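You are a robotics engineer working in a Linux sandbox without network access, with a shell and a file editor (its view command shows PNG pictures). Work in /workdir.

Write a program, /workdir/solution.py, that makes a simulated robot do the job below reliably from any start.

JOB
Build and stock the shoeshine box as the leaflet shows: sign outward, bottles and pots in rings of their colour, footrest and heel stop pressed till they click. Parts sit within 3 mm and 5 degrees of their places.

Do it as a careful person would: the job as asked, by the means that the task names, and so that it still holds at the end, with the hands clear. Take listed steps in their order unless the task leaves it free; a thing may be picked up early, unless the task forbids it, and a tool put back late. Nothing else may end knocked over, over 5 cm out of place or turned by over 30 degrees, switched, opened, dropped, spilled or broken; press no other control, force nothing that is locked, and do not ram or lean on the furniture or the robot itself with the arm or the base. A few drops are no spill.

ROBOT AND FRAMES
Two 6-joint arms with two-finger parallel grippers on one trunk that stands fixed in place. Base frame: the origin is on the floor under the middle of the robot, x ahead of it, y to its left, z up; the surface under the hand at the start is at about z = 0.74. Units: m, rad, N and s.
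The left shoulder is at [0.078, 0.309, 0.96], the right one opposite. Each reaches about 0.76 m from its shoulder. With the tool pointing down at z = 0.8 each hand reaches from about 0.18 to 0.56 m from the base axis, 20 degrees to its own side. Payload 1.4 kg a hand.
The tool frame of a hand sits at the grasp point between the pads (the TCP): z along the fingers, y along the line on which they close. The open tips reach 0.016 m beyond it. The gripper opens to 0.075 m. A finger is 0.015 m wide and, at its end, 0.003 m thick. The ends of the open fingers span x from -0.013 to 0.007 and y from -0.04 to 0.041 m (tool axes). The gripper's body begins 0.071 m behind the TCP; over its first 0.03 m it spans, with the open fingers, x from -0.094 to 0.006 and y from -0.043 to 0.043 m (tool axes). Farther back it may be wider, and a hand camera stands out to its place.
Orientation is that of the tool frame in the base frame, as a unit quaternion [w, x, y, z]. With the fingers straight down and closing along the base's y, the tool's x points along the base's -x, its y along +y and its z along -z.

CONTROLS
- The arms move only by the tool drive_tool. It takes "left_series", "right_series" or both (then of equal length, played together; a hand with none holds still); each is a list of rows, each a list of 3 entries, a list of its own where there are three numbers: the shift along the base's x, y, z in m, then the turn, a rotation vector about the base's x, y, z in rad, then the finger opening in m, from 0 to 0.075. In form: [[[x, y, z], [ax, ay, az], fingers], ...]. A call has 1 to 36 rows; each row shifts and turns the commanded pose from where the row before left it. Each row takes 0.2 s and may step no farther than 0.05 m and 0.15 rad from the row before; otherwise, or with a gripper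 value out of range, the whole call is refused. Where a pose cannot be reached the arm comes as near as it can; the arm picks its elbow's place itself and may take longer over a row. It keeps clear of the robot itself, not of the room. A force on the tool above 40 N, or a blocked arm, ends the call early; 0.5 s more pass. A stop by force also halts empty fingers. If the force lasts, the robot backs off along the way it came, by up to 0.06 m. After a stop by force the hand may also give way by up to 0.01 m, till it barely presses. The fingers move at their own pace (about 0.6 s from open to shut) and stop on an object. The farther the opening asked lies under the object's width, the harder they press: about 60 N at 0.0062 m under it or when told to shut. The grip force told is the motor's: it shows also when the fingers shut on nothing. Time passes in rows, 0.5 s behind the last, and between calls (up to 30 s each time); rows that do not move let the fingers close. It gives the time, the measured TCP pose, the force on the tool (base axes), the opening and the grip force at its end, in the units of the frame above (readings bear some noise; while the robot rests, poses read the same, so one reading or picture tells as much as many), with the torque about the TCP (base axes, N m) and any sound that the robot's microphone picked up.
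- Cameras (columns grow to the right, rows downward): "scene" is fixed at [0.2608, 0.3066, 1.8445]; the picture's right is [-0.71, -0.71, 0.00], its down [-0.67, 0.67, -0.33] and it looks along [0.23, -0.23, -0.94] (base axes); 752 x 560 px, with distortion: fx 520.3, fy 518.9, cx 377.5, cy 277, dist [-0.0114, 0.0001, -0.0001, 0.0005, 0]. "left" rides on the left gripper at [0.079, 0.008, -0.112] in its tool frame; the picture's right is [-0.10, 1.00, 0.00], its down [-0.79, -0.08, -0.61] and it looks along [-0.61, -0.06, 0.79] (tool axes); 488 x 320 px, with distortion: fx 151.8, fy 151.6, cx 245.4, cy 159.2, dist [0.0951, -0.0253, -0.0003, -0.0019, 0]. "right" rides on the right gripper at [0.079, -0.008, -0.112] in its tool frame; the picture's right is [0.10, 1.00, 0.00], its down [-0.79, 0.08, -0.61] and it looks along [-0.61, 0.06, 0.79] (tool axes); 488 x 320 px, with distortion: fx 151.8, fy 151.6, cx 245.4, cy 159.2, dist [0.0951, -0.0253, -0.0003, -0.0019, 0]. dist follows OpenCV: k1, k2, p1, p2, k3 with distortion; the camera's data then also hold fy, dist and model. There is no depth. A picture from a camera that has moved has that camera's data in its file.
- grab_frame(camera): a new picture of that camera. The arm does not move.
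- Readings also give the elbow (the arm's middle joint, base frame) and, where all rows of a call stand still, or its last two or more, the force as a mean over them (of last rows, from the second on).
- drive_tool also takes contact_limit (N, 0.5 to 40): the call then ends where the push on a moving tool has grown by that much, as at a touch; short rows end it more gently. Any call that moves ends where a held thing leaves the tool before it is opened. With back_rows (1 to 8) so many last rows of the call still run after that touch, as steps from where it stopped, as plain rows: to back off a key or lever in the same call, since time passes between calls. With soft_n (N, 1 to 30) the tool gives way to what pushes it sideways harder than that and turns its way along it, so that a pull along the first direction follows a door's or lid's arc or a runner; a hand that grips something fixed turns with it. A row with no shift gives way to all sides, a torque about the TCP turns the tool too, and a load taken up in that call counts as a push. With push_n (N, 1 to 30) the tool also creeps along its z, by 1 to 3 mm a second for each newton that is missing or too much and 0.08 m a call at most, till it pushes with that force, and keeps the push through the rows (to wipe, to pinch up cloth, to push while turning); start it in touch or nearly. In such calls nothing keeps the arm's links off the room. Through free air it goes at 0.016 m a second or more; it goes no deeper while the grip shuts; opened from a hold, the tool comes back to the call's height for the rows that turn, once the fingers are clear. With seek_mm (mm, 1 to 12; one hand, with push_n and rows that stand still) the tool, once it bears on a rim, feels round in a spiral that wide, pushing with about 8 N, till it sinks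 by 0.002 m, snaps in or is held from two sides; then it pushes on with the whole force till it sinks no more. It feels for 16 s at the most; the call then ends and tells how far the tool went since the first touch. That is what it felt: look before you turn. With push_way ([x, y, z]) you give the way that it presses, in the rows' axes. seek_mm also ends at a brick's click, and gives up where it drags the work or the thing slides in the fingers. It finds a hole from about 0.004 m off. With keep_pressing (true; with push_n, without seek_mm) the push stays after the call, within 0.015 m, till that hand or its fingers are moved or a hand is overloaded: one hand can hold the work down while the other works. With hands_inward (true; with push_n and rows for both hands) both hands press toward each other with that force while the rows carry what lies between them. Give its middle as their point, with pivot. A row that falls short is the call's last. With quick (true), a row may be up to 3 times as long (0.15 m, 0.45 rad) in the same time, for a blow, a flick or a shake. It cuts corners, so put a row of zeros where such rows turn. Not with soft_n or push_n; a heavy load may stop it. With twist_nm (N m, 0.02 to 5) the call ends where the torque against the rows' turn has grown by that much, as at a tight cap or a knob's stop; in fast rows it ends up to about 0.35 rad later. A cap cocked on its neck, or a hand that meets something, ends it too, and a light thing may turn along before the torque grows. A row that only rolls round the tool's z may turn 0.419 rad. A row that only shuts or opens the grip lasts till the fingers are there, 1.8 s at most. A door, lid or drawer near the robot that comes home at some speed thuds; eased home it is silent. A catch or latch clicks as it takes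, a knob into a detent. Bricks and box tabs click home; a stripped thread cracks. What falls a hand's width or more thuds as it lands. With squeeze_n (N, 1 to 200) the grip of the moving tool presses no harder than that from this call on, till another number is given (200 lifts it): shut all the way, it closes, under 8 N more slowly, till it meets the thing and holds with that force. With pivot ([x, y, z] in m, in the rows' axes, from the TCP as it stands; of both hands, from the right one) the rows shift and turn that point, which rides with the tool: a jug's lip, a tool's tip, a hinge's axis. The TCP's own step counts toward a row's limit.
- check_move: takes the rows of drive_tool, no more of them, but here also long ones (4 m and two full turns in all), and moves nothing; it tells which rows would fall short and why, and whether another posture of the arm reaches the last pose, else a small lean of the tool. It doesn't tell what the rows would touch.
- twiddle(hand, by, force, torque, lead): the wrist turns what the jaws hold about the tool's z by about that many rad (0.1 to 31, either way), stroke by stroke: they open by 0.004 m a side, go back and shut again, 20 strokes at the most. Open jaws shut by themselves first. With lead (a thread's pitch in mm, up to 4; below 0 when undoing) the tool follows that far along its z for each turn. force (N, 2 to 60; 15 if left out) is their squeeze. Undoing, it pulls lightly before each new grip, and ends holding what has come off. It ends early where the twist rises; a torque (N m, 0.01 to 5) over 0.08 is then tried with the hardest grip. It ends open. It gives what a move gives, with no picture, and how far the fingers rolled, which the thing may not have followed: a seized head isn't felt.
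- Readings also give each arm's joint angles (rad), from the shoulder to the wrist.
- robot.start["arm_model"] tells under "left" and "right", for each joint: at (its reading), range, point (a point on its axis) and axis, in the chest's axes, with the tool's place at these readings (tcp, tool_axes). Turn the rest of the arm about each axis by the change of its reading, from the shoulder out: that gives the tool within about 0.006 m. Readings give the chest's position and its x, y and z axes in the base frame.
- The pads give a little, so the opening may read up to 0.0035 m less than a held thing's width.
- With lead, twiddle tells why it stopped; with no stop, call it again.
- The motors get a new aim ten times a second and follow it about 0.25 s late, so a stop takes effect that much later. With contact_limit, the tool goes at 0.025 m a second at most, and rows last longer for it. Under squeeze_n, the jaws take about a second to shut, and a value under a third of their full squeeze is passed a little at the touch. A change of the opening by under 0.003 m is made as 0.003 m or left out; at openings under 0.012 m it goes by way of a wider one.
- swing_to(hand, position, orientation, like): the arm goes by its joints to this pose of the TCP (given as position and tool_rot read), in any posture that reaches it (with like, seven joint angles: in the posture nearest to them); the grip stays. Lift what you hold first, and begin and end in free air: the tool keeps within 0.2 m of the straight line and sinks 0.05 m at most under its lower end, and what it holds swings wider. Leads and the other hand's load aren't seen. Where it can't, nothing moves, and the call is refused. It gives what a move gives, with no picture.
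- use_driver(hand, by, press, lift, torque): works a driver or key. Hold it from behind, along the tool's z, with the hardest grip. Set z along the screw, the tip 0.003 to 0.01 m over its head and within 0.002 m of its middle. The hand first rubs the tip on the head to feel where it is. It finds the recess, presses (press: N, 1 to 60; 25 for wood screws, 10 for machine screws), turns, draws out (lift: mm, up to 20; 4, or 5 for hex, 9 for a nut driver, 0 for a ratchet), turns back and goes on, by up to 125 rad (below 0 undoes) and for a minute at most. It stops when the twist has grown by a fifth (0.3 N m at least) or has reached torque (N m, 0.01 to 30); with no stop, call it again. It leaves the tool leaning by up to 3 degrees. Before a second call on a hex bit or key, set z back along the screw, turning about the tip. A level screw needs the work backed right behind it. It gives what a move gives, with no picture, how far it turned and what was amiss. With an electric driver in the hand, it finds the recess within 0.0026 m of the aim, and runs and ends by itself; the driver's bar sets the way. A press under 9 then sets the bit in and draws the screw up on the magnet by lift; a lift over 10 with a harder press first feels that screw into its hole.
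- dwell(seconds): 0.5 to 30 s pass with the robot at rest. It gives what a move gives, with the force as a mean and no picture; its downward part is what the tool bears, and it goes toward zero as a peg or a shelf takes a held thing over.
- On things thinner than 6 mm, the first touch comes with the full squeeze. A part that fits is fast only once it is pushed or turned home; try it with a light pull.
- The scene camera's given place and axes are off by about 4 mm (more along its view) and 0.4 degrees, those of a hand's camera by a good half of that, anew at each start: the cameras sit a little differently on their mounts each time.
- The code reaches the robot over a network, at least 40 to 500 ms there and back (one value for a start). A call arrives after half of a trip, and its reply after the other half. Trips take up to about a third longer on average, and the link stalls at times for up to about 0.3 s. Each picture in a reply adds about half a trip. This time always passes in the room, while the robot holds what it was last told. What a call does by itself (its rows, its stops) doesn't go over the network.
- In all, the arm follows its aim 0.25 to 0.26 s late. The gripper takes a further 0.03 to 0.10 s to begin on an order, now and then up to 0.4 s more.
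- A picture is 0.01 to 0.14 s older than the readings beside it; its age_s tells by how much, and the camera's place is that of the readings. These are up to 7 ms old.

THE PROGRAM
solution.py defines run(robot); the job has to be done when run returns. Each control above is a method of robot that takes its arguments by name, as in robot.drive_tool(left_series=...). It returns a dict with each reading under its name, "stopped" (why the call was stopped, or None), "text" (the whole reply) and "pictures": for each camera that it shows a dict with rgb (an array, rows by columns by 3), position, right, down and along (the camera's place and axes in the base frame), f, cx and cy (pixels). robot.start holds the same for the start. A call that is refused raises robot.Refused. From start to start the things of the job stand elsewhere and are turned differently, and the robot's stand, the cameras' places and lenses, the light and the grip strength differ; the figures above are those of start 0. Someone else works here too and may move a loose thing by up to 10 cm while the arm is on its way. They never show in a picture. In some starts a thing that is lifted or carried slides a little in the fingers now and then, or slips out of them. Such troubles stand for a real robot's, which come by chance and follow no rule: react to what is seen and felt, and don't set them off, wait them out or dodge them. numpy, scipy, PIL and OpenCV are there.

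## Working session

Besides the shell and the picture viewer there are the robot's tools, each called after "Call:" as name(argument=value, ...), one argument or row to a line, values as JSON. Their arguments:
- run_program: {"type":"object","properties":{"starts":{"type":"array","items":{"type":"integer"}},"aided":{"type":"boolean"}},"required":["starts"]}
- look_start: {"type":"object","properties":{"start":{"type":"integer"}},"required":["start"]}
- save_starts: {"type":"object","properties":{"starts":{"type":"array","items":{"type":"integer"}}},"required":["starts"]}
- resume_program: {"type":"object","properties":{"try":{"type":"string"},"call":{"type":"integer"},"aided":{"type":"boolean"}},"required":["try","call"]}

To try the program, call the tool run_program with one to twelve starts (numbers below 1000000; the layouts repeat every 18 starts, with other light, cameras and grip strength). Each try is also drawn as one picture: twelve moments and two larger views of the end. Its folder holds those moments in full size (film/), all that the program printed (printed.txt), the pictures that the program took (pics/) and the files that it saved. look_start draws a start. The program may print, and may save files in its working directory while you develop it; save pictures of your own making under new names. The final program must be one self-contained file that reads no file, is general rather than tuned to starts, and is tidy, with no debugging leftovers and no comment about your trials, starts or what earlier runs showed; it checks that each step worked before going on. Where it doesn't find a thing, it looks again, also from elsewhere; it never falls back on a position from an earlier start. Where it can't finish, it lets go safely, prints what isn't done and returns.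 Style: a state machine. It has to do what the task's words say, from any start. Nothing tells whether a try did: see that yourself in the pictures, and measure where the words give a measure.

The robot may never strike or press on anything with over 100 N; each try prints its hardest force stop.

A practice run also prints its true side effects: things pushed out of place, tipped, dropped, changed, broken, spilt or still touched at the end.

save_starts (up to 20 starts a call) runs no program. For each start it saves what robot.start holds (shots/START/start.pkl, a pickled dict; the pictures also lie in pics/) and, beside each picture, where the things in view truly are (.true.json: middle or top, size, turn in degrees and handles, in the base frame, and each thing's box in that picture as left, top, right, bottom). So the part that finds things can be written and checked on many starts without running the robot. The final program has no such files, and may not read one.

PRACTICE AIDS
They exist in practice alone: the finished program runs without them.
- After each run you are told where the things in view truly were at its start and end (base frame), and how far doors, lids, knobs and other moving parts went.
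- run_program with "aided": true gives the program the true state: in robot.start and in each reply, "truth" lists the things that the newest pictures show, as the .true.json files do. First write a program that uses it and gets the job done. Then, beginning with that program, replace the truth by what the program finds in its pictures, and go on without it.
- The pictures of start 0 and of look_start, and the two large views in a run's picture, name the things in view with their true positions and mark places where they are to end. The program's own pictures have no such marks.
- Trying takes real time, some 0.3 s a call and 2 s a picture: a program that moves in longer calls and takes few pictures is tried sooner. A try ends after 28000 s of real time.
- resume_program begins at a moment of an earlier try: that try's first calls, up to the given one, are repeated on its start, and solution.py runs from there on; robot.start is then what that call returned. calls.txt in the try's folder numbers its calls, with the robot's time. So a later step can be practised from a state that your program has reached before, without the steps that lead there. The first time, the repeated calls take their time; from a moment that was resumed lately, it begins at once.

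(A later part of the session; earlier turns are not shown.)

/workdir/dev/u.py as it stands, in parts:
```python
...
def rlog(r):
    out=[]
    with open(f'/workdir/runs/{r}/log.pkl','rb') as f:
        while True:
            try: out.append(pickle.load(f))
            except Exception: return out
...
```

```bash
cd /workdir; cat src/30_vision.py src/40_belief.py
```

```text
# ------------------------------------------------------------------------------ vision

def sample(image, pixels, mode=cv2.INTER_LINEAR):
    return cv2.remap(image, np.ascontiguousarray(pixels, np.float32), None, mode,
                     borderMode=cv2.BORDER_REPLICATE)


class Outline:
    """The edges of a shape that show from one eye point, in the shape's own frame."""

    def __init__(self, shape, eye):
        edges = shape.edges
        facing = dot(edges["normals"], (eye - edges["point"])[:, None]) > 0
        rim = facing[:, 0] != facing[:, 1]
        shows = rim | (facing[:, 0] & edges["sharp"])
        edges, rim, first = edges[shows], rim[shows], facing[shows, 0]
        sight = unit(eye - edges["point"])
        bisector = unit(edges["normals"].sum(axis=1))
        out = unit(np.cross(edges["along"], sight))
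        out *= np.sign(dot(out, np.where(rim[:, None], bisector, -edges["inward"])))[:, None]
        inset = bisector / dot(bisector, edges["normals"][:, 0])[:, None]
        bulge = np.where(rim[:, None], out, bisector) - inset
        self.point = edges["point"] + edges["rounding"][:, None] * bulge
        self.along, self.out, self.rim = edges["along"], out, rim
        self.inner = np.where(first, edges["colours"][:, 0], edges["colours"][:, 1])
        self.outer = np.where(rim, -1, edges["colours"][:, 1])

    def keep(self, chosen):
        for name, values in vars(self).items():
            setattr(self, name, values[chosen])


class Fit:
    """A pose found from edges, with its information matrix and the share of edges found."""

    def __init__(self, place, information=np.zeros((6, 6)), pull=np.zeros(6), support=0.0,
                 count=0):
        self.pose, self.information, self.pull = place, information, pull
        self.support, self.count = support, count


class View:
    """One picture, with the means to compare shapes with it."""

    def __init__(self, picture, viewpoint):
        self.viewpoint = viewpoint
        self.rgb = picture["rgb"].astype(np.float32)
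        self.size = np.array(self.rgb.shape[1::-1])
        self.focal = np.array([picture["f"], picture.get("fy", picture["f"])])
        self.centre = np.array([picture["cx"], picture["cy"]])
        self.distortion = np.array(picture.get("dist", np.zeros(5)), float)
        self.widest = 1.1 * (self._rays(grid(*zip((0, 0), self.size)))[:, :2] ** 2).sum(1).max()
        self.features = None
        self.likeness = {}
        self.riders = []

    @property
    def pose(self):
        return self.viewpoint.local

    @property
    def robot_bodies(self):
        return [(solids, self.pose @ local) for solids, local in self.riders]

    def _rays(self, pixels):
        ideal = ((np.array(pixels, float) - self.centre) / self.focal).reshape(-1, 1, 2)
        flat = cv2.undistortPoints(ideal, np.eye(3), self.distortion).reshape(-1, 2)
        return np.c_[flat, np.ones(len(flat))]

    def on_level(self, pixels, z):
        """Where the rays of these pixels come down on the level z."""
        rays = self._rays(pixels) @ self.pose[:3, :3].T
        return self.pose[:3, 3] + rays * (z - self.pose[2, 3]) / np.minimum(rays[:, 2:], -1e-3)

    def project(self, points):
        local = (points - self.pose[:3, 3]) @ self.pose[:3, :3]
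        flat = local[..., :2] / np.maximum(local[..., 2:], 1e-3)
        square = dot(flat, flat)
        near = flat * np.sqrt(self.widest / np.maximum(square, self.widest))[..., None]
        x, y, square = near[..., 0], near[..., 1], np.minimum(square, self.widest)
        k1, k2, p1, p2, k3 = self.distortion
        gain = 1 + square * (k1 + square * (k2 + square * k3))
        skew = np.stack([2 * p1 * x * y + p2 * (square + 2 * x * x),
                         2 * p2 * x * y + p1 * (square + 2 * y * y)], -1)
        return (flat * gain[..., None] + skew) * self.focal + self.centre

    def contains(self, pixels, border=2):
        return ((pixels >= border) & (pixels <= self.size - 1 - border)).all(axis=-1)

    def at(self, image, pixels):
        index = np.clip(np.rint(pixels), 0, self.size - 1).astype(int)
        return image[index[..., 1], index[..., 0]]

    def pixel_size(self, point):
        return norm(point - self.pose[:3, 3]) / self.focal[0]

    def eye(self, place):
        return (self.pose[:3, 3] - place[:3, 3]) @ place[:3, :3]

    def cover(self, bodies, grow=0):
        """The mask of the pixels that these (solids, pose) pairs cover."""
        mask = np.zeros(self.rgb.shape[:2], np.uint8)
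        for solids, place in bodies:
            for solid in solids:
                corners = apply(place, np.r_[solid.corners, solid.triangles.mean(axis=1)])
                corners = corners[(corners - self.pose[:3, 3]) @ self.pose[:3, 2] > 0.01]
                if len(corners) > 2:
                    pixels = np.rint(self.project(corners)).astype(np.int32)
                    cv2.fillConvexPoly(mask, cv2.convexHull(pixels), 1)
        return cv2.dilate(mask, np.ones((2 * grow + 1,) * 2, np.uint8)) > 0

    def balance(self, bare_table):
        """Takes brightness and colour cast from the pixels that show the table top."""
        logs = np.log(cv2.GaussianBlur(self.rgb, (0, 0), 0.6) + 12)
        greys = self.at(logs, bare_table)
        grey = np.median(greys, axis=0)
        for _ in range(3):
            off = greys - grey
            distance = norm(off - 0.8 * off.mean(axis=1, keepdims=True))
            grey = np.median(greys[distance <= np.quantile(distance, 0.6)], axis=0)
        red, green, blue = np.moveaxis(logs - grey, 2, 0)
        self.features = ((red + green + blue) / 3, red - green, blue - green)
        self.likeness = {}

    def _density(self, colour):
        bright, red, blue, *spreads = COLOURS[COLOUR_NAMES[colour]]
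        hue = np.arctan2(blue, red)
        cos, sin = float(np.cos(hue)), float(np.sin(hue))
        redder, bluer = self.features[1] - red, self.features[2] - blue
        offsets = (self.features[0] - bright, redder * cos + bluer * sin,
                   bluer * cos - redder * sin)
        square = sum((offset / spread) ** 2 for offset, spread in zip(offsets, spreads))
        return np.exp(-0.5 * np.minimum(square, 80)) / float(np.prod(spreads))

    def like(self, colour):
        """For each pixel, how much it looks like this colour, from 0 to 1."""
        if colour not in self.likeness:
            own = self._density(colour)
            self.likeness[colour] = own / (own + 3 + (self._density(0) if colour else 0))
        return self.likeness[colour]

    def _like_at(self, colours, pixels):
        result = np.zeros(pixels.shape[:2], np.float32)
        for colour in np.unique(colours[colours >= 0]):
            result[colours == colour] = sample(self.like(colour), pixels[colours == colour])
        return result

    def shows(self, points, shape, place, others):
        """Which of the shape's points are in the picture and not hidden."""
        world = apply(place, points)
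        seen = self.contains(self.project(world)) & (world[:, 2] > TABLE_Z - 0.01)
        world = world + 3 * MM * unit(self.pose[:3, 3] - world)
        for solids, body_pose in [(shape.solids, place), *others]:
            margin = -1.3 * MM if solids is shape.solids else 0.8 * MM
            eye, local = self.eye(body_pose), apply(inverse(body_pose), world)
            for solid in solids:
                seen[seen] = ~solid.hides(eye, local[seen], margin)
        return seen

    def _template(self, shape, place, others=None, most=130):
        """Pixels on the shape and just outside it, with their colours and weights."""
        eye = self.eye(place)
        patches = shape.patches
        weights = patches["area"] * dot(patches["normal"], unit(eye - patches["point"]))
        facing = weights > 0.15 * patches["area"]
        patches, weights = patches[facing], weights[facing]
        outline = Outline(shape, eye)
        outline.keep(outline.rim)
        halo = outline.point + outline.out * (2.2 * self.pixel_size(place[:3, 3]) + 0.5 * MM)
        if others is None:
            inner = np.unique((np.arange(most) * 0.618 % 1 * len(patches)).astype(int))
            outer = np.arange(0, len(halo), 1 + 2 * len(halo) // most)
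            total = weights[inner].sum()
        else:
            inner = self.shows(patches["point"], shape, place, others)
            outer = self.shows(halo, shape, place, others)
            total = weights.sum()
        beyond = eye + 3 * (halo[outer] - eye)
        free = ~np.any([solid.hides(eye, beyond, 0) for solid in shape.solids], axis=0)
        return (self.project(apply(place, patches["point"][inner])), patches["colour"][inner],
                weights[inner] / total, self.project(apply(place, halo[outer][free])),
                outline.inner[outer][free])

    def match(self, shape, place, others):
        """How well the colours fit on the shape and around it, and how much of it shows."""
        inner, colours, weights, halo, halo_colours = self._template(shape, place, others)
        if not len(inner):
            return 0.0, 0.0, 0.0
        fill = self._like_at(colours, inner[:, None])[:, 0] @ weights / weights.sum()
        spill = self._like_at(halo_colours, halo[:, None]).mean() if len(halo) else 0.0
        return fill, spill, weights.sum()

    def scan(self, shape, place, shifts, taken):
        """How well the shape fits after each shift.  Taken pixels count as undecided."""
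        inner, colours, weights, halo, halo_colours = self._template(shape, place)
        middle = apply(place, shape.corners).mean(axis=0)
        moves = self.project(middle + shifts) - self.project(middle)
        values = []
        for pixels, names, undecided in ((inner, colours, 0.35), (halo, halo_colours, 0.15)):
            pixels = pixels[:, None] + moves
            open_to_see = self.contains(pixels, 0) & ~self.at(taken, pixels)
            values.append(np.where(open_to_see, self._like_at(names, pixels), undecided))
        return weights @ values[0] - 0.7 * values[1].sum(axis=0) / max(1, len(halo))

    def _find_edges(self, outline, place, reach):
        """Looks across each model edge for the picture's edge with fitting colours."""
        pixels, ahead, beside = (self.project(apply(place, outline.point + 1e-4 * way))
                                 for way in (0, outline.along, outline.out))
        across = unit(ahead - pixels)[:, ::-1] * (1, -1)
        across *= np.sign(dot(across, beside - pixels))[:, None]
        steps = np.arange(-reach - 2, reach + 2.01, 0.5)
        line = pixels[:, None] + across[:, None] * steps[:, None]
        values = sample(self.rgb, line, cv2.INTER_CUBIC)
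        change = values[:, 4:-2] - values[:, 2:-4] + 0.5 * (values[:, 5:-1] - values[:, 1:-5])
        strength = norm(change)
        before, peak, after = strength[:, :-2], strength[:, 1:-1], strength[:, 2:]
        inner = self._like_at(outline.inner, line)
        outer = np.where(outline.outer[:, None] < 0, 1 - 0.7 * inner,
                         self._like_at(outline.outer, line))
        fitting = (0.15 + 0.85 * inner[:, :-8]) * (0.15 + 0.85 * outer[:, 8:])
        steps = steps[4:-4]
        quality = peak / (peak + 30) * fitting * ((peak >= before) & (peak > after) & (peak > 9))
        rows = np.arange(len(pixels))
        best = np.argmax(quality * np.exp(-0.5 * (steps / reach) ** 2), axis=1)
        a, b, c = before[rows, best], peak[rows, best], after[rows, best]
        offsets = steps[best] + np.clip(0.25 * (a - c) / np.minimum(a - 2 * b + c, -1e-6), -1, 1)
        return pixels + across * offsets[:, None], across, quality[rows, best]

    def fit(self, shape, start, others, expected, covariance, reaches=(4, 3, 2, 1.5)):
        """Fits the shape's edges to the picture, given what is known of its pose."""
        place = start
        prior = np.linalg.inv(covariance)
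        for reach in reaches:
            outline = Outline(shape, self.eye(place))
            outline.keep(self.shows(outline.point, shape, place, others))
            if len(outline.point) < 12:
                return Fit(start)
            found, across, quality = self._find_edges(outline, place, reach)
            crease = outline.inner == outline.outer
            trust = np.minimum(1, quality / 0.3) * np.where(crease, 0.3, 1) / 0.6 ** 2
            for _ in range(3):
                points = apply(place, outline.point)
                pixels = self.project(points)
                miss = dot(found - pixels, across)
                slope = dot(self.project(points + 1e-5 * np.eye(3)[:, None]) - pixels,
                            across).T / 1e-5
                slope = np.c_[slope, np.cross(points - place[:3, 3], slope)]
                weights = trust / (1 + (miss / (0.4 * reach)) ** 2) ** 2
                information = slope.T @ (slope * weights[:, None])
                pull = slope.T @ (weights * miss) + information @ twist_between(expected, place)
                place = nudged(expected, np.linalg.solve(information + prior, pull))
        good = ((abs(miss) < 0.8) & (quality > 0.06))[~crease]
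        return Fit(place, information, pull, good.sum() / max(1, len(good)), good.sum())


def best_place(sights, shape, starts, shifts):
    """The best score and pose among the shifted starts, over (view, taken pixels) pairs."""
    scores = np.mean([[view.scan(shape, start, shifts, taken) for start in starts]
                      for view, taken in sights], axis=0) - 0.01 * norm(shifts)
    start, shift = np.unravel_index(np.argmax(scores), scores.shape)
    return scores[start, shift], shifted(starts[start], shifts[shift])


def climb(sights, shape, place, step, angle, axes=np.eye(3)):
    """Improves a pose by shifts along the first two axes and turns about the third."""
    score = 0.0
    for scale in (1.0, 0.5, 0.25):
        middle = apply(place, shape.corners).mean(axis=0)
        starts = [pose(middle) @ turned(axes[2], turn * scale) @ pose(-middle) @ place
                  for turn in dict.fromkeys([0, -angle, angle])]
        shifts = grid(*[np.arange(-3, 4) * step * scale] * 2) @ axes[:2]
        score, place = best_place(sights, shape, starts, shifts)
    return score, place


# ------------------------------------------------------------------------------ belief

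def spread(shift_mm, turn_deg):
    """The covariance of a pose with these standard deviations."""
    return np.diag(np.r_[np.broadcast_to(shift_mm, 3) * MM,
                         np.broadcast_to(turn_deg, 3) * DEG] ** 2)


def both(turn):
    return block_diag(turn, turn)


class Belief:
    """One Kalman filter over the errors of all places, of the cameras and of the arms."""

    def __init__(self):
        self.covariance = np.zeros((0, 0))
        self.members = []

    def enrol(self, member, covariance):
        first = len(self.covariance)
        self.covariance = block_diag(self.covariance, covariance)
        self.members.append(member)
        return slice(first, len(self.covariance))

    def rows(self, member, block):
        result = np.zeros((len(block), len(self.covariance)))
        result[:, member.slot] = block
        return result

    def doubt(self, jacobian):
        return jacobian @ self.covariance @ jacobian.T

    def update(self, jacobian, information, pull):
        cross = self.covariance @ jacobian.T
        gain = cross @ np.linalg.inv(np.eye(len(pull)) + information @ jacobian @ cross)
        self.covariance -= gain @ information @ cross.T
        self.covariance = (self.covariance + self.covariance.T) / 2
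        step = gain @ pull
        for member in self.members:
            member.correct(step[member.slot])

    def rewrite(self, member, rows, noise):
        """Makes the member's errors a mix of all present errors, plus noise."""
        cross = rows @ self.covariance
        self.covariance[member.slot], self.covariance[:, member.slot] = cross, cross.T
        self.covariance[member.slot, member.slot] = cross @ rows.T + noise

    def loosen(self, member, noise, keep=1.0):
        self.rewrite(member, self.rows(member, np.eye(len(noise)) * keep), noise)


class Ground:
    """The base frame, as the root that things and cameras hang on."""

    pose = np.eye(4)

    def __init__(self, belief):
        self.belief = belief

    def jacobian(self, point):
        return np.zeros((6, len(self.belief.covariance)))


class Node:
    """Something with an uncertain pose on its parent."""

    def __init__(self, parent, place, covariance):
        self.belief, self.parent = parent.belief, parent
        self.local = inverse(parent.pose) @ place
        self.slot = self.belief.enrol(self, covariance)

    @property
    def pose(self):
        return self.parent.pose @ self.local

    def correct(self, step):
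        self.local = nudged(self.local, step)

    def jacobian(self, point):
        """How all errors shift a point that rides on the node, and how they turn the node."""
        own = both(self.parent.pose[:3, :3])
        own[:3, 3:] = np.cross(own[3:, 3:].T, point - self.pose[:3, 3]).T
        return self.parent.jacobian(point) + self.belief.rows(self, own)

    def against(self, other):
        """How all errors move the node as seen from the other one."""
        origin = self.pose[:3, 3]
        return self.jacobian(origin) - other.jacobian(origin)

    def attach(self, parent):
        """Hangs the node on another parent without moving it."""
        rows = both(parent.pose[:3, :3].T) @ self.against(parent)
        self.local, self.parent = inverse(parent.pose) @ self.pose, parent
        self.belief.rewrite(self, rows, np.zeros((6, 6)))

    def reset(self, parent, place, covariance):
        self.local, self.parent = inverse(parent.pose) @ place, parent
        self.belief.loosen(self, covariance, keep=0.0)
```

```bash
cd /workdir; cat src/50_arm.py; cat dev/rec.py dev/u.py dev/e5.py
```

```text
# -------------------------------------------------------------------------------- arms

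# The joints are swing, shoulder, elbow, wrist pitch, wrist tilt and roll.  With all at zero
# the upper arm stands upright, the forearm points ahead and the fingers point down.
JOINT_AXES = np.array([EZ, EY, EY, EY, EX, EZ])
LINK_ENDS = np.array([(20, 0, 0), (0, 0, 264), (245, 0, 60), (0, 0, -74), (0, 0, 0),
                      (-44, 0, -166.4)]) * MM
JOINT_LOW = np.array([-2.0, -1.4, -1.13, -3.0, -1.25, -1.99])
JOINT_HIGH = np.array([2.0, 1.9, 1.35, -0.10, 1.25, 1.99])
STIFFNESS = np.array([80.0, 80.0, 80.0, 10.0, 10.0, 10.0])
FRICTION_LEAD = np.array([6.5, 15.0, 18.0, 22.0, 15.0, 15.0]) * 1e-3
SHOULDER = np.eye(6)[1]
FINGERS_DOWN = pose(turn=np.diag([-1.0, 1.0, -1.0]))
FULL_OPENING = 0.075


def cuboid(xs, ys, zs):
    return Solid(grid(xs, ys, zs) * MM)


def drum(radius, start, end):
    start, end = np.array(start, float), np.array(end, float)
    ring = compass(12) @ np.linalg.svd([end - start])[2][::-1] * radius
    return Solid(np.r_[start + ring, end + ring] * MM)


def finger_solids(sign):
    """Slabs between cross sections, each given as (z, least x, most x, thickness)."""
    sections = [(16, -6, 5, 3), (0, -18, 7, 5), (-20, -40, 7, 12), (-40, -70, 7, 25),
                (-54, -100, 7, 40), (-66, -100, 7, 40)]
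    corners = [grid((low, high), (0, sign * thick), (z,)) for z, low, high, thick in sections]
    return [Solid(np.r_[a, b] * MM) for a, b in zip(corners, corners[1:])]


def hand_pose(place, yaw=0.0, pitch=0.0):
    """Fingers down, then pitched away from the hand's camera and swung about the vertical."""
    return pose(place) @ turned(EZ, yaw) @ turned(EY, -pitch) @ FINGERS_DOWN


class Chain:
    """The kinematics and the bulk of one arm."""

    def __init__(self, sign, chest):
        self.base = np.round(chest, 3) + (0.06, sign * 0.3, 0)
        self.link_solids = {
            1: [cuboid((-42, 42), (-50, 50), (-45, 305))],
            2: [drum(42, (-30, 0, 20), (275, 0, 65))],
            3: [drum(31, (35, 0, -74), (97, 0, -74)), cuboid((-30, 75), (-32, 32), (-45, 25))]}
        self.palm = [cuboid((-94, 6), (-43, 43), (-100, -64)),
                     drum(31, (-44, 0, -100), (-44, 0, -197))]
        self.camera_mount = [drum(5, (-15, 0, -122), (79, sign * 8, -122)),
                             cuboid((66, 100), (sign * 8 - 15, sign * 8 + 15), (-136, -100))]
        self.fingers = {side: finger_solids(side) for side in (-1, 1)}

    def frames(self, angles):
        """The frames of the six links and of the tool, for any array of postures."""
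        angles = np.asarray(angles)
        frames = np.tile(np.eye(4), (*angles.shape[:-1], 7, 1, 1))
        turns = rot((angles[..., None] * JOINT_AXES).reshape(-1, 3)).reshape(*angles.shape, 3, 3)
        turn, place = np.eye(3), self.base
        for joint, end in enumerate(LINK_ENDS):
            turn = turn @ turns[..., joint, :, :]
            frames[..., joint, :3, :3], frames[..., joint, :3, 3] = turn, place
            place = place + turn @ end
        frames[..., 6, :3, :3], frames[..., 6, :3, 3] = turn @ FINGERS_DOWN[:3, :3], place
        return frames

    def tool(self, angles):
        return self.frames(angles)[..., 6, :, :]

    def rates(self, angles, point):
        """How each joint shifts a point that rides on the tool, and how it turns the tool."""
        frames = self.frames(angles)[..., :6, :, :]
        axes = (frames[..., :3, :3] @ JOINT_AXES[..., None])[..., 0]
        levers = np.asarray(point)[..., None, :] - frames[..., :3, 3]
        return np.swapaxes(np.concatenate([np.cross(axes, levers), axes], -1), -1, -2)

    def solve(self, poses):
        """The postures for tool poses.  Out of reach, the elbow comes out past its limit."""
        turn = poses[..., :3, :3] @ FINGERS_DOWN[:3, :3]
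        wrist = poses[..., :3, 3] - turn @ LINK_ENDS[5] - self.base
        swing = np.arctan2(wrist[..., 1], wrist[..., 0])
        cos, sin = np.cos(swing)[..., None], np.sin(swing)[..., None]
        ahead = cos * turn[..., 0, :] + sin * turn[..., 1, :]
        aside = cos * turn[..., 1, :] - sin * turn[..., 0, :]
        pitch = np.arctan2(ahead[..., 2], turn[..., 2, 2])
        out = norm(wrist[..., :2]) - LINK_ENDS[0, 0] - LINK_ENDS[3, 2] * np.sin(pitch)
        up = wrist[..., 2] - LINK_ENDS[3, 2] * np.cos(pitch)
        upper, fore = norm(LINK_ENDS[1:3])
        bend = np.arccos(np.clip((out ** 2 + up ** 2 - upper ** 2 - fore ** 2)
                                 / (2 * upper * fore), -1, 1))
        shoulder = np.arctan2(out, up) - np.arctan2(fore * np.sin(bend),
                                                    upper + fore * np.cos(bend))
        elbow = bend - np.arctan2(LINK_ENDS[2, 0], LINK_ENDS[2, 2])
        return np.stack([swing, shoulder, elbow, pitch - shoulder - elbow,
                         -np.arcsin(np.clip(aside[..., 2], -1, 1)),
                         np.arctan2(aside[..., 0], aside[..., 1])], -1)

    @staticmethod
    def leeway(angles):
        return np.minimum(angles - JOINT_LOW, JOINT_HIGH - angles).min(axis=-1)


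class Arm(Chain):
    """Drives one arm and learns how it differs from its readings and its commands."""

    def __init__(self, robot, side, belief):
        self.robot, self.side, self.belief = robot, side, belief
        self.sign = 1 if side == "left" else -1
        super().__init__(self.sign, robot.start["chest position"])
        # For each joint: zero error, play, sag, gear error, and a rest that varies with posture.
        self.errors = np.outer([0, -0.1, 0, 0, 0], np.ones(6)) * DEG
        spreads = np.repeat([2.0, 0.1, 1.0, 0.2, 0.12], 6) * DEG
        self.slot = belief.enrol(self, np.diag(spreads ** 2))
        # For each joint: middle and half width of the commands under which friction holds it.
        self.band = np.c_[np.zeros(6), FRICTION_LEAD]
        self.band_doubt = np.eye(2) * (0.25 * FRICTION_LEAD[:, None, None]) ** 2
        self.heading = np.zeros(6)
        self.held = None
        self.reply = robot.start
        self.opening = self.gap
        self.command = self._read_tool()
        self.angles = self.solve(self.command)
        self.pose = self.command
        self.camera = Node(self, camera_pose(robot.start["pictures"][side]), spread(2.5, 0.25))

    @property
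    def gap(self):
        return float(np.clip(self.reply[self.side + "_finger_gap"], 0, FULL_OPENING))

    @property
    def posture(self):
        return self.angles + self._offsets(self.angles + self.errors[0])

    def _read_tool(self):
        w, x, y, z = self.reply[self.side + "_tool_rot"]
        return pose(self.reply[self.side + "_position"],
                    Rotation.from_quat([x, y, z, w]).as_matrix())

    def _levers(self, angles):
        """The gripper's lever arm about each joint."""
        middle = apply(self.tool(angles), np.array([(-0.04, 0, -0.11)]))[..., 0, :]
        return self.rates(angles, middle)[..., 2, :]

    def _features(self, angles):
        return np.stack(np.broadcast_arrays(1.0, self.heading, self._levers(angles), angles, 1.0),
                        -2)

    def _offsets(self, angles):
        return (self._features(angles) * self.errors).sum(axis=-2)

    def correct(self, step):
        self.errors += step.reshape(self.errors.shape)
        self.pose = self.tool(self.posture)

    def jacobian(self, point):
        rates = self.rates(self.posture, point)
        return self.belief.rows(self, np.hstack([rates * f for f in self._features(self.posture)]))

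    def _read_angles(self):
        """The posture that agrees best with the readings of tool, elbow and joints."""
        angles = self.solve(self._read_tool())
        elbow, tip = self.frames(angles)[[2, 6], :3, 3]
        motors = np.delete(self.reply[self.side + "_joint angles"], 2)
        motors = (motors - np.pi / 2 * np.array([0, 0, 1, 1, 1, 0])) * (
            -self.sign, 1, 1, 1, self.sign, self.sign)
        slopes = np.r_[self.rates(angles, tip), self.rates(angles, elbow)[:3] * (1, 1, 0, 0, 0, 0),
                       np.eye(6)]
        misses = np.r_[np.zeros(6), self.reply[self.side + "_elbow"] - elbow, motors - angles]
        weights = np.repeat([8, 1, 4, 1, 1], 3)
        return angles + np.linalg.lstsq(slopes * weights[:, None], misses * weights)[0]

    def note(self, reply):
        """Takes in new readings."""
        self.reply = reply
        angles = self._read_angles()
        change = angles - self.angles
        self.angles, self.heading = angles, np.clip(self.heading + change / 0.003, -1, 1)
        keep = np.ones_like(self.errors)
        keep[-1] = np.exp(-norm(change) / 0.6 - 0.03)
        self.belief.loosen(self, np.diag((1 - keep.ravel() ** 2) * (0.12 * DEG) ** 2), keep.ravel())
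        self.correct(self.errors * (keep - 1))

    def bodies(self, with_camera=True):
        frames = self.frames(self.posture)
        return ([(solids, frames[link]) for link, solids in self.link_solids.items()]
                + [(self.palm + self.camera_mount * with_camera, self.pose)]
                + [(solids, self.pose @ pose(side * self.gap / 2 * EY))
                   for side, solids in self.fingers.items()])

    def _lead(self, angles, force, point=None):
        """How far the command has to lie ahead of the joints to exert this upward force."""
        point = self.tool(angles)[..., :3, 3] if point is None else point
        return self.rates(angles, point)[..., 2, :] * force / STIFFNESS

    def _neutral(self, angles):
        """The command under which the joints rest where they are."""
        weight = self.held.kind.weight if self.held else 0.0
        return angles + self.band[:, 0] + self._lead(angles, weight + SHOULDER)

    def _send(self, commands, openings=None, **options):
        """Plays postures as rows, at least one row for each."""
        rows = []
        openings = np.broadcast_to(self.opening if openings is None else openings, len(commands))
        for goal, opening in zip(self.tool(commands), openings):
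            twist = twist_between(self.command, goal)
            count = int(max(norm(twist[:3]) / 0.049, norm(twist[3:]) / 0.148)) + 1
            rows += [[*(twist / count).reshape(2, 3).tolist(), float(opening)]] * count
            self.command, self.opening = goal, opening
        for first in range(0, len(rows), 36):
            series = {self.side + "_series": rows[first:first + 36]}
            self.note(self.robot.drive_tool(**series, **options))
            if self.reply["stopped"]:
                self.command = self._read_tool()
                return False
        return True

    def _jitter(self):
        """The covariance of where the joints stop, around where they were sent."""
        inverse_rates = np.linalg.pinv(self.rates(self.angles, self.pose[:3, 3]), 1e-3)
        return (inverse_rates @ spread(0.45, 0.08) @ inverse_rates.T
                + np.diag(0.12 * FRICTION_LEAD) ** 2)

    def _learn_band(self, lag, ways, travel):
        self.band_doubt += np.diag([1.5e-3, 0.7e-3]) ** 2 * min(1, norm(travel) + 0.25)
        jitter = np.diag(self._jitter())
        lag = lag + 0.7 * np.sqrt(jitter) * ways * (ways * travel < 0.3 * ways * (travel + lag))
        slopes = np.c_[abs(ways), ways]
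        cross = dot(self.band_doubt, slopes[:, None])
        gain = cross / (dot(cross, slopes) + jitter)[:, None]
        self.band_doubt -= gain[:, :, None] * cross[:, None]
        self.band += gain * np.clip(lag, -0.015, 0.015)[:, None]
        self.band[:, 1] = np.clip(self.band[:, 1], 0.4 * FRICTION_LEAD, 2 * FRICTION_LEAD)

    def _drive(self, path, free):
        """Goes through these readings, leading each joint by what its friction takes."""
        start = self.angles
        steps = np.diff(path, axis=0, prepend=[start])
        ways = np.sign(steps) * (abs(steps) > 1e-4)
        leads = ways * (self.band[:, 1] + 0.033 * SHOULDER * abs(self._levers(path)))
        rest = self._neutral(path[-1])
        done = self._send(np.vstack([self._neutral(start) + 0.7 * leads[0],
                                     self._neutral(path) + leads, *[rest + leads[-1]] * 3, rest]))
        if done and free:
            self._learn_band(path[-1] - self.angles, ways[-1], self.angles - start)
        return done

    def follow(self, postures, free=True):
        return self._drive(postures - self._offsets(postures), free)

    def adjust(self, goal, point, weights, free=True):
        """Takes a small step toward a true pose, with only those joints that are worth it."""
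        rates = weights @ self.rates(self.posture, point)
        error, jitter = rates @ (self.solve(goal) - self.posture), self._jitter()
        options = []
        for used in itertools.product((0, 1), repeat=6):
            part = rates * used
            step = np.linalg.lstsq(part, error)[0]
            cost = norm(error - part @ step) ** 2 + 0.5 * np.trace(part @ jitter @ part.T)
            options.append((cost + 0.15 * sum(used), step))
        step = min(options, key=lambda option: option[0])[1]
        path = np.linspace(self.angles, self.angles + step, int(abs(step).max() / 0.012) + 2)
        return step.any() and self._drive(path[1:], free)

    def line(self, goal, speed):
        """The postures along a straight way to a true tool pose, one for each row."""
        twist = twist_between(self.pose, goal)
        count = int(max(norm(twist[:3]), 0.15 * norm(twist[3:])) / (0.2 * speed)) + 1
        return self.solve(np.array([nudged(self.pose, twist * (i + 1) / count)
                                    for i in range(count)]))

    def set_fingers(self, opening, rows=1, **options):
        openings = np.linspace(self.gap, opening, rows + 1)[1:]
        return self._send([self._neutral(self.angles)] * rows, openings, **options)


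# ---- dev wrapper
import pickle as _pickle, time as _time, traceback as _tb
_real_run = run
class _Rec:
    def __init__(s, robot):
        s._r = robot; s.Refused = robot.Refused; s.start = robot.start
        s.f = open('log.pkl', 'wb'); s.n = 0; s.put(('start', {}, robot.start))
    def put(s, e):
        _pickle.dump(e, s.f); s.f.flush()
    def __getattr__(s, name):
        def call(**kw):
            r = getattr(s._r, name)(**kw); s.n += 1; s.put((name, kw, r)); return r
        return call
def run(robot):
    np.set_printoptions(precision=2, suppress=True, linewidth=170)
    r = _Rec(robot); t = _time.time(); c = _time.process_time()
    try: _real_run(r)
    except Exception: print(_tb.format_exc())
    print('calls', r.n, 'real %.0f cpu %.0f' % (_time.time() - t, _time.process_time() - c))
import pickle, numpy as np, cv2, json, sys, time
np.set_printoptions(precision=2,suppress=True,linewidth=170)
def rlog(r):
    out=[]
    with open(f'/workdir/runs/{r}/log.pkl','rb') as f:
        while True:
            try: out.append(pickle.load(f))
            except Exception: return out
def wr(n,im): cv2.imwrite(f'/workdir/v/{n}.png',np.ascontiguousarray(np.clip(im,0,255).astype(np.uint8)[...,::-1]))
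def tile(ims,cols):
    h=max(i.shape[0] for i in ims);w=max(i.shape[1] for i in ims);rows=(len(ims)+cols-1)//cols
    M=np.zeros((rows*h,cols*w,3),np.uint8)
    for k,i in enumerate(ims): M[k//cols*h:k//cols*h+i.shape[0],k%cols*w:k%cols*w+i.shape[1]]=i
    return M
class Stub:
    def __init__(s,start): s.start=start
def moves(L,S):
    """yields (side, chain, q0, cmds, q1, kw, reply) of each drive call"""
    r=Stub(L[0][2]); b=S.Belief(); A={h:S.Arm(r,h,b) for h in('left','right')}
    for n,kw,rep in L[1:]:
        if n!='drive_tool': continue
        for h,a in A.items():
            q0=a.angles; a.reply=rep; a.angles=a.solve(a._read_tool())
            if h+'_series' in kw:
                C=[a.command]
                for row in kw[h+'_series']: C.append(S.nudged(C[-1],np.r_[row[0],row[1]]))
                a.command=a._read_tool() if rep['stopped'] else C[-1]
                yield h,a,q0,a.solve(np.array(C)),a.angles,kw,rep

def jmove(arm,q,speed=0.2):
    q0=arm.posture; T=arm.tool(np.linspace(q0,q,10)); L=norm(np.diff(T[:,:3,3],axis=0)).sum()
    n=int(max(L/(0.2*speed),abs(q-q0).max()/0.13))+1
    ok=arm.follow(np.linspace(q0,q,n+1)[1:])
    if not ok: print('stop',arm.reply['stopped'])
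def lookout(arm,sw,rad,pitch,z=0.98):
    p=arm.base+rad*np.array([np.cos(sw*DEG),np.sin(sw*DEG),0]); p[2]=z
    q=arm.solve(hand_pose(p,sw*DEG,pitch*DEG))
    if arm.leeway(q)<0: print('unreach',sw,rad,pitch,q)
    return np.clip(q,JOINT_LOW,JOINT_HIGH)
def run(robot):
    b=Belief(); L,R=Arm(robot,'left',b),Arm(robot,'right',b)
    jmove(L,lookout(L,45,0.2,5))
    for a,ps in ((R,[(55,0.43,5),(30,0.25,0),(15,0.47,12),(-3,0.41,3),(0,0.2,0)]),(L,[(10,0.27,0),(10,0.44,10),(-30,0.47,12),(-38,0.33,0),(45,0.2,5)])):
        for p in ps:
            jmove(a,lookout(a,*p)); robot.grab_frame(camera=a.side)
    robot.grab_frame(camera='scene')
    if 0:
        f=[t for t in robot.start['truth'] if t['name']=='box frame'][0]['centre']
        L.set_fingers(0)
        jmove(L,L.solve(hand_pose((f[0],f[1],0.95),0,10*DEG)))
        L.follow(L.line(hand_pose((f[0],f[1],0.81),0,10*DEG),0.05))
        for i in range(9):
            g=shifted(L.pose,-0.01*EZ); L.follow(L.line(g,0.02)); print('down',twist_between(g,L.pose)*1e3,L.lag*1e3,L.last_ways)
            if L.pose[2,3]-g[2,3]>0.006: break
        for F in (5,10,15,20,25,10,0):
            c=L._neutral(L.angles)+L._lead(L.angles,-F); L._send([c]*6)
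            W=np.r_[L.reply['left_mean force'],L.reply['left_moment']]
            print(F,L.pose[:3,3]*1e3,W,'lead',(c-L.angles)*1e3,'tau',-L.rates(L.angles,L.pose[:3,3]).T@W)
        t=L.reply['time_s']
        r=robot.drive_tool(left_series=[[[0,0,0],[0,0,0],0]]*3,push_n=20,push_way=[0,0,-1]); print(r['time_s']-t); print('\n'.join(l for l in r['text'].split('\n') if not l.startswith(('right','chest'))))
        r=robot.drive_tool(left_series=[[[0,0,0],[0,0,0],0]]*30,push_n=20,push_way=[0,0,-1]); print(r['time_s']-t); print('\n'.join(l for l in r['text'].split('\n') if not l.startswith(('right','chest'))))
        r=robot.drive_tool(left_series=[[[0,0,0.01],[0,0,0],0]]*3); print(r['left_position'],list(r))
```

View /workdir/start0/pics/000_scene.png

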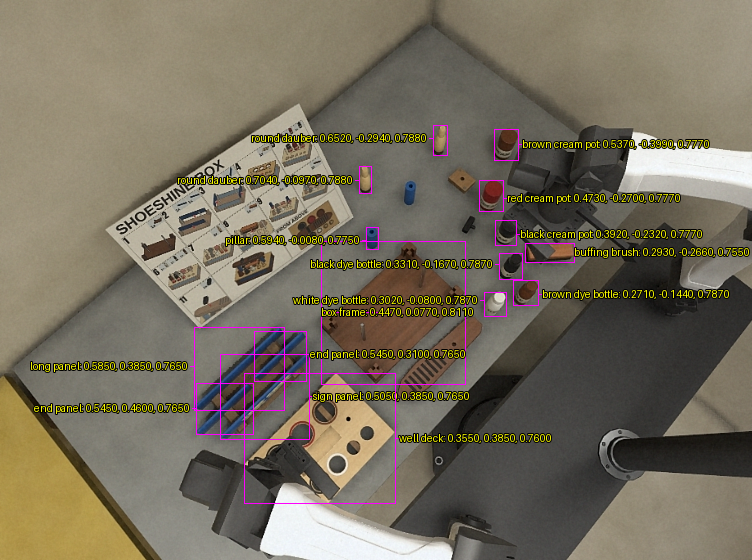

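```bash
cd /workdir; cat lt.py mont.py; cat dev/c0.py; ls v; ls runs/005_start0 runs/005_start0/pics runs/003_start0/pics | head -120; python3 -c "
import sys; sys.path.insert(0,'dev')
from u import *
L=rlog('006_start0')
for t in L[0][2]['truth']: print(t)
"
```

```text
import json,pickle,glob,collections
T=collections.defaultdict(list)
for i in range(18):
    s=pickle.load(open(f'shots/{i}/start.pkl','rb'))
    p=s['pictures']['scene']
    print(i,p['position'],p['along'],p['f'],p['rgb'].shape,p['dist'][:2],p['model'],s['pictures']['left']['f'],s['pictures']['left']['rgb'].shape,s['pictures']['left']['dist'][:2],s['pictures']['left']['model'])
    seen={}
    for f in glob.glob(f'shots/{i}/pics/*.true.json'):
        for t in json.load(open(f))['things']:
            seen[(t['name'],tuple(t.get('centre',t.get('top'))))]=t
    for k,t in seen.items(): T[k[0]].append((i,t))
for n,l in T.items():
    print(n,{tuple(t['size']) for i,t in l}, {tuple(t['foot_top_z']) for i,t in l},{k for i,t in l for k in t})
    print('   ',' '.join(f"{i}:({t['centre'][0]:.3f},{t['centre'][1]:.3f},{t['yaw']:.0f})" for i,t in l))
import sys,cv2,numpy as np
# usage: mont.py out scale cols files...
out,sc,cols=sys.argv[1],float(sys.argv[2]),int(sys.argv[3])
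ims=[]
for f in sys.argv[4:]:
    im=cv2.imread(f)
    if im.shape[0]==320: im=im[::-1,::-1]
    im=cv2.resize(im,None,fx=sc,fy=sc,interpolation=cv2.INTER_CUBIC if sc>1 else cv2.INTER_AREA).copy()
    cv2.putText(im,f.split('/')[-1][:-4],(3,14),0,0.5,(0,255,255),1)
    ims.append(im)
h=max(i.shape[0] for i in ims);w=max(i.shape[1] for i in ims)
rows=(len(ims)+cols-1)//cols
M=np.zeros((rows*h,cols*w,3),np.uint8)
for k,i in enumerate(ims): M[k//cols*h:k//cols*h+i.shape[0],k%cols*w:k%cols*w+i.shape[1]]=i
cv2.imwrite(out,M)
import numpy as np, cv2, pickle
from k0 import *
from scipy.ndimage import map_coordinates
def camT(p):
    R=np.array([p['right'],p['down'],p['along']]).T; U,_,V=np.linalg.svd(R); return T_(U@V,p['position'])
def proj(p,Tc,X):
    Y=(X-Tc[:3,3])@Tc[:3,:3]; z=np.maximum(Y[...,2],1e-3); x=Y[...,0]/z;y=Y[...,1]/z
    k1,k2,p1,p2,k3=p['dist']; r2=x*x+y*y; rc=np.minimum(r2,3.6); g=1+k1*rc+k2*rc*rc
    return np.stack([p['f']*(x*g+2*p1*x*y+p2*(r2+2*x*x))+p['cx'],p['fy']*(y*g+p1*(r2+2*y*y)+2*p2*x*y)+p['cy']],-1)
def ap(T,X): return X@T[:3,:3].T+T[:3,3]
def ortho(p,Tc,To,z,hx,hy,res):
    xs=np.arange(-hx,hx,res);ys=np.arange(hy,-hy,-res); X=np.stack([*np.meshgrid(xs,ys),np.full((len(ys),len(xs)),z)],-1)
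    u=proj(p,Tc,ap(To,X)).astype(np.float32); return cv2.remap(p['rgb'],u[...,0],u[...,1],cv2.INTER_CUBIC)
def pose(x,y,z,yaw): return T_(rv([0,0,np.radians(yaw)]),[x,y,z])
def load(r): return pickle.load(open(f'/workdir/runs/{r}/log.pkl','rb'))
def wr(n,im): cv2.imwrite(f'/workdir/v/{n}.png',np.ascontiguousarray(im[...,::-1]))
def tile(ims,cols):
    h=max(i.shape[0] for i in ims);w=max(i.shape[1] for i in ims);rows=(len(ims)+cols-1)//cols
    M=np.zeros((rows*h,cols*w,3),np.uint8)
    for k,i in enumerate(ims): M[k//cols*h:k//cols*h+i.shape[0],k%cols*w:k%cols*w+i.shape[1]]=i
    return M
def ray(p,Tc,u):
    K=np.array([[p['f'],0,p['cx']],[0,p['fy'],p['cy']],[0,0,1]])
    x=cv2.undistortPointsIter(np.array(u,float).reshape(-1,1,2),K,np.array(p['dist']),None,None,(3,50,1e-9)).reshape(-1,2)
    return np.c_[x,np.ones(len(x))]@Tc[:3,:3].T
def back(p,Tc,u,z):
    d=ray(p,Tc,u); return Tc[:3,3]+d*((z-Tc[2,3])/d[:,2:])
a.png
all0.png
all1.png
all2.png
b.png
c.png
d.png
leaf.png
runs/003_start0/pics:
000_left.json
000_left.png
000_right.json
000_right.png
000_scene.json
000_scene.png
003_left.json
003_left.png
007_left.json
007_left.png
009_left.json
009_left.png
012_left.json
012_left.png
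014_left.json
014_left.png
017_left.json
017_left.png
019_left.json
019_left.png
022_left.json
022_left.png
024_left.json
024_left.png
027_left.json
027_left.png
029_left.json
029_left.png
032_left.json
032_left.png
034_left.json
034_left.png
037_left.json
037_left.png
041_left.json
041_left.png
043_left.json
043_left.png
046_left.json
046_left.png
048_left.json
048_left.png
051_left.json
051_left.png
053_left.json
053_left.png
056_left.json
056_left.png
058_left.json
058_left.png
061_scene.json
061_scene.png
063_right.json
063_right.png
066_right.json
066_right.png
068_right.json
068_right.png
070_right.json
070_right.png
073_right.json
073_right.png
076_right.json
076_right.png
078_right.json
078_right.png
081_right.json
081_right.png
083_right.json
083_right.png
085_right.json
085_right.png
088_right.json
088_right.png
090_right.json
090_right.png

runs/005_start0:
calls.txt
film
film.png
log.pkl
pics
printed.txt
solution.py

runs/005_start0/pics:
000_left.json
000_left.png
000_right.json
000_right.png
000_scene.json
000_scene.png
004_right.json
004_right.png
005_left.json
005_left.png
007_right.json
007_right.png
009_left.json
009_left.png
011_right.json
011_right.png
012_left.json
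012_left.png
015_right.json
015_right.png
016_left.json
016_left.png
018_right.json
018_right.png
019_left.json
019_left.png
022_right.json
022_right.png
023_left.json
023_left.png
027_left.json
027_left.png
{'name': 'box frame', 'centre': [0.447, 0.077, 0.811], 'size': [0.264, 0.168, 0.142], 'yaw': -91.0, 'tilt': 0, 'foot_top_z': [0.74, 0.882]}
{'name': 'sign panel', 'centre': [0.505, 0.385, 0.765], 'size': [0.226, 0.006, 0.042], 'yaw': -90.0, 'tilt': 0, 'foot_top_z': [0.744, 0.786]}
{'name': 'long panel', 'centre': [0.585, 0.385, 0.765], 'size': [0.226, 0.006, 0.042], 'yaw': -90.0, 'tilt': 0, 'foot_top_z': [0.744, 0.786]}
{'name': 'end panel', 'centre': [0.545, 0.46, 0.765], 'size': [0.13, 0.006, 0.042], 'yaw': -90.0, 'tilt': 0, 'foot_top_z': [0.744, 0.786]}
{'name': 'end panel', 'centre': [0.545, 0.31, 0.765], 'size': [0.13, 0.006, 0.042], 'yaw': -90.0, 'tilt': 0, 'foot_top_z': [0.744, 0.786]}
{'name': 'brown dye bottle', 'centre': [0.271, -0.144, 0.787], 'size': [0.03, 0.03, 0.095], 'yaw': 157.0, 'tilt': 0, 'foot_top_z': [0.74, 0.835]}
{'name': 'black dye bottle', 'centre': [0.331, -0.167, 0.787], 'size': [0.03, 0.03, 0.095], 'yaw': -107.0, 'tilt': 0, 'foot_top_z': [0.74, 0.835]}
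{'name': 'white dye bottle', 'centre': [0.302, -0.08, 0.787], 'size': [0.03, 0.03, 0.095], 'yaw': -134.0, 'tilt': 0, 'foot_top_z': [0.74, 0.835]}
{'name': 'round dauber', 'centre': [0.652, -0.294, 0.788], 'size': [0.025, 0.025, 0.096], 'yaw': -134.0, 'tilt': 0, 'foot_top_z': [0.74, 0.836]}
{'name': 'round dauber', 'centre': [0.704, -0.097, 0.788], 'size': [0.025, 0.025, 0.096], 'yaw': -81.0, 'tilt': 0, 'foot_top_z': [0.74, 0.836]}
{'name': 'black cream pot', 'centre': [0.392, -0.232, 0.777], 'size': [0.04, 0.04, 0.074], 'yaw': -29.0, 'tilt': 0, 'foot_top_z': [0.74, 0.814]}
{'name': 'red cream pot', 'centre': [0.473, -0.27, 0.777], 'size': [0.04, 0.04, 0.074], 'yaw': 34.0, 'tilt': 0, 'foot_top_z': [0.74, 0.814]}
{'name': 'brown cream pot', 'centre': [0.537, -0.399, 0.777], 'size': [0.04, 0.04, 0.074], 'yaw': 5.0, 'tilt': 0, 'foot_top_z': [0.74, 0.814]}
{'name': 'well deck', 'centre': [0.355, 0.385, 0.76], 'size': [0.264, 0.168, 0.008], 'yaw': -90.0, 'tilt': 0, 'foot_top_z': [0.756, 0.764]}
{'name': 'buffing brush', 'centre': [0.293, -0.266, 0.755], 'size': [0.1, 0.031, 0.03], 'yaw': -131.0, 'tilt': 0, 'foot_top_z': [0.74, 0.77]}
{'name': 'pillar', 'centre': [0.594, -0.008, 0.775], 'size': [0.024, 0.024, 0.07], 'yaw': -72.0, 'tilt': 0, 'foot_top_z': [0.74, 0.81]}
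```

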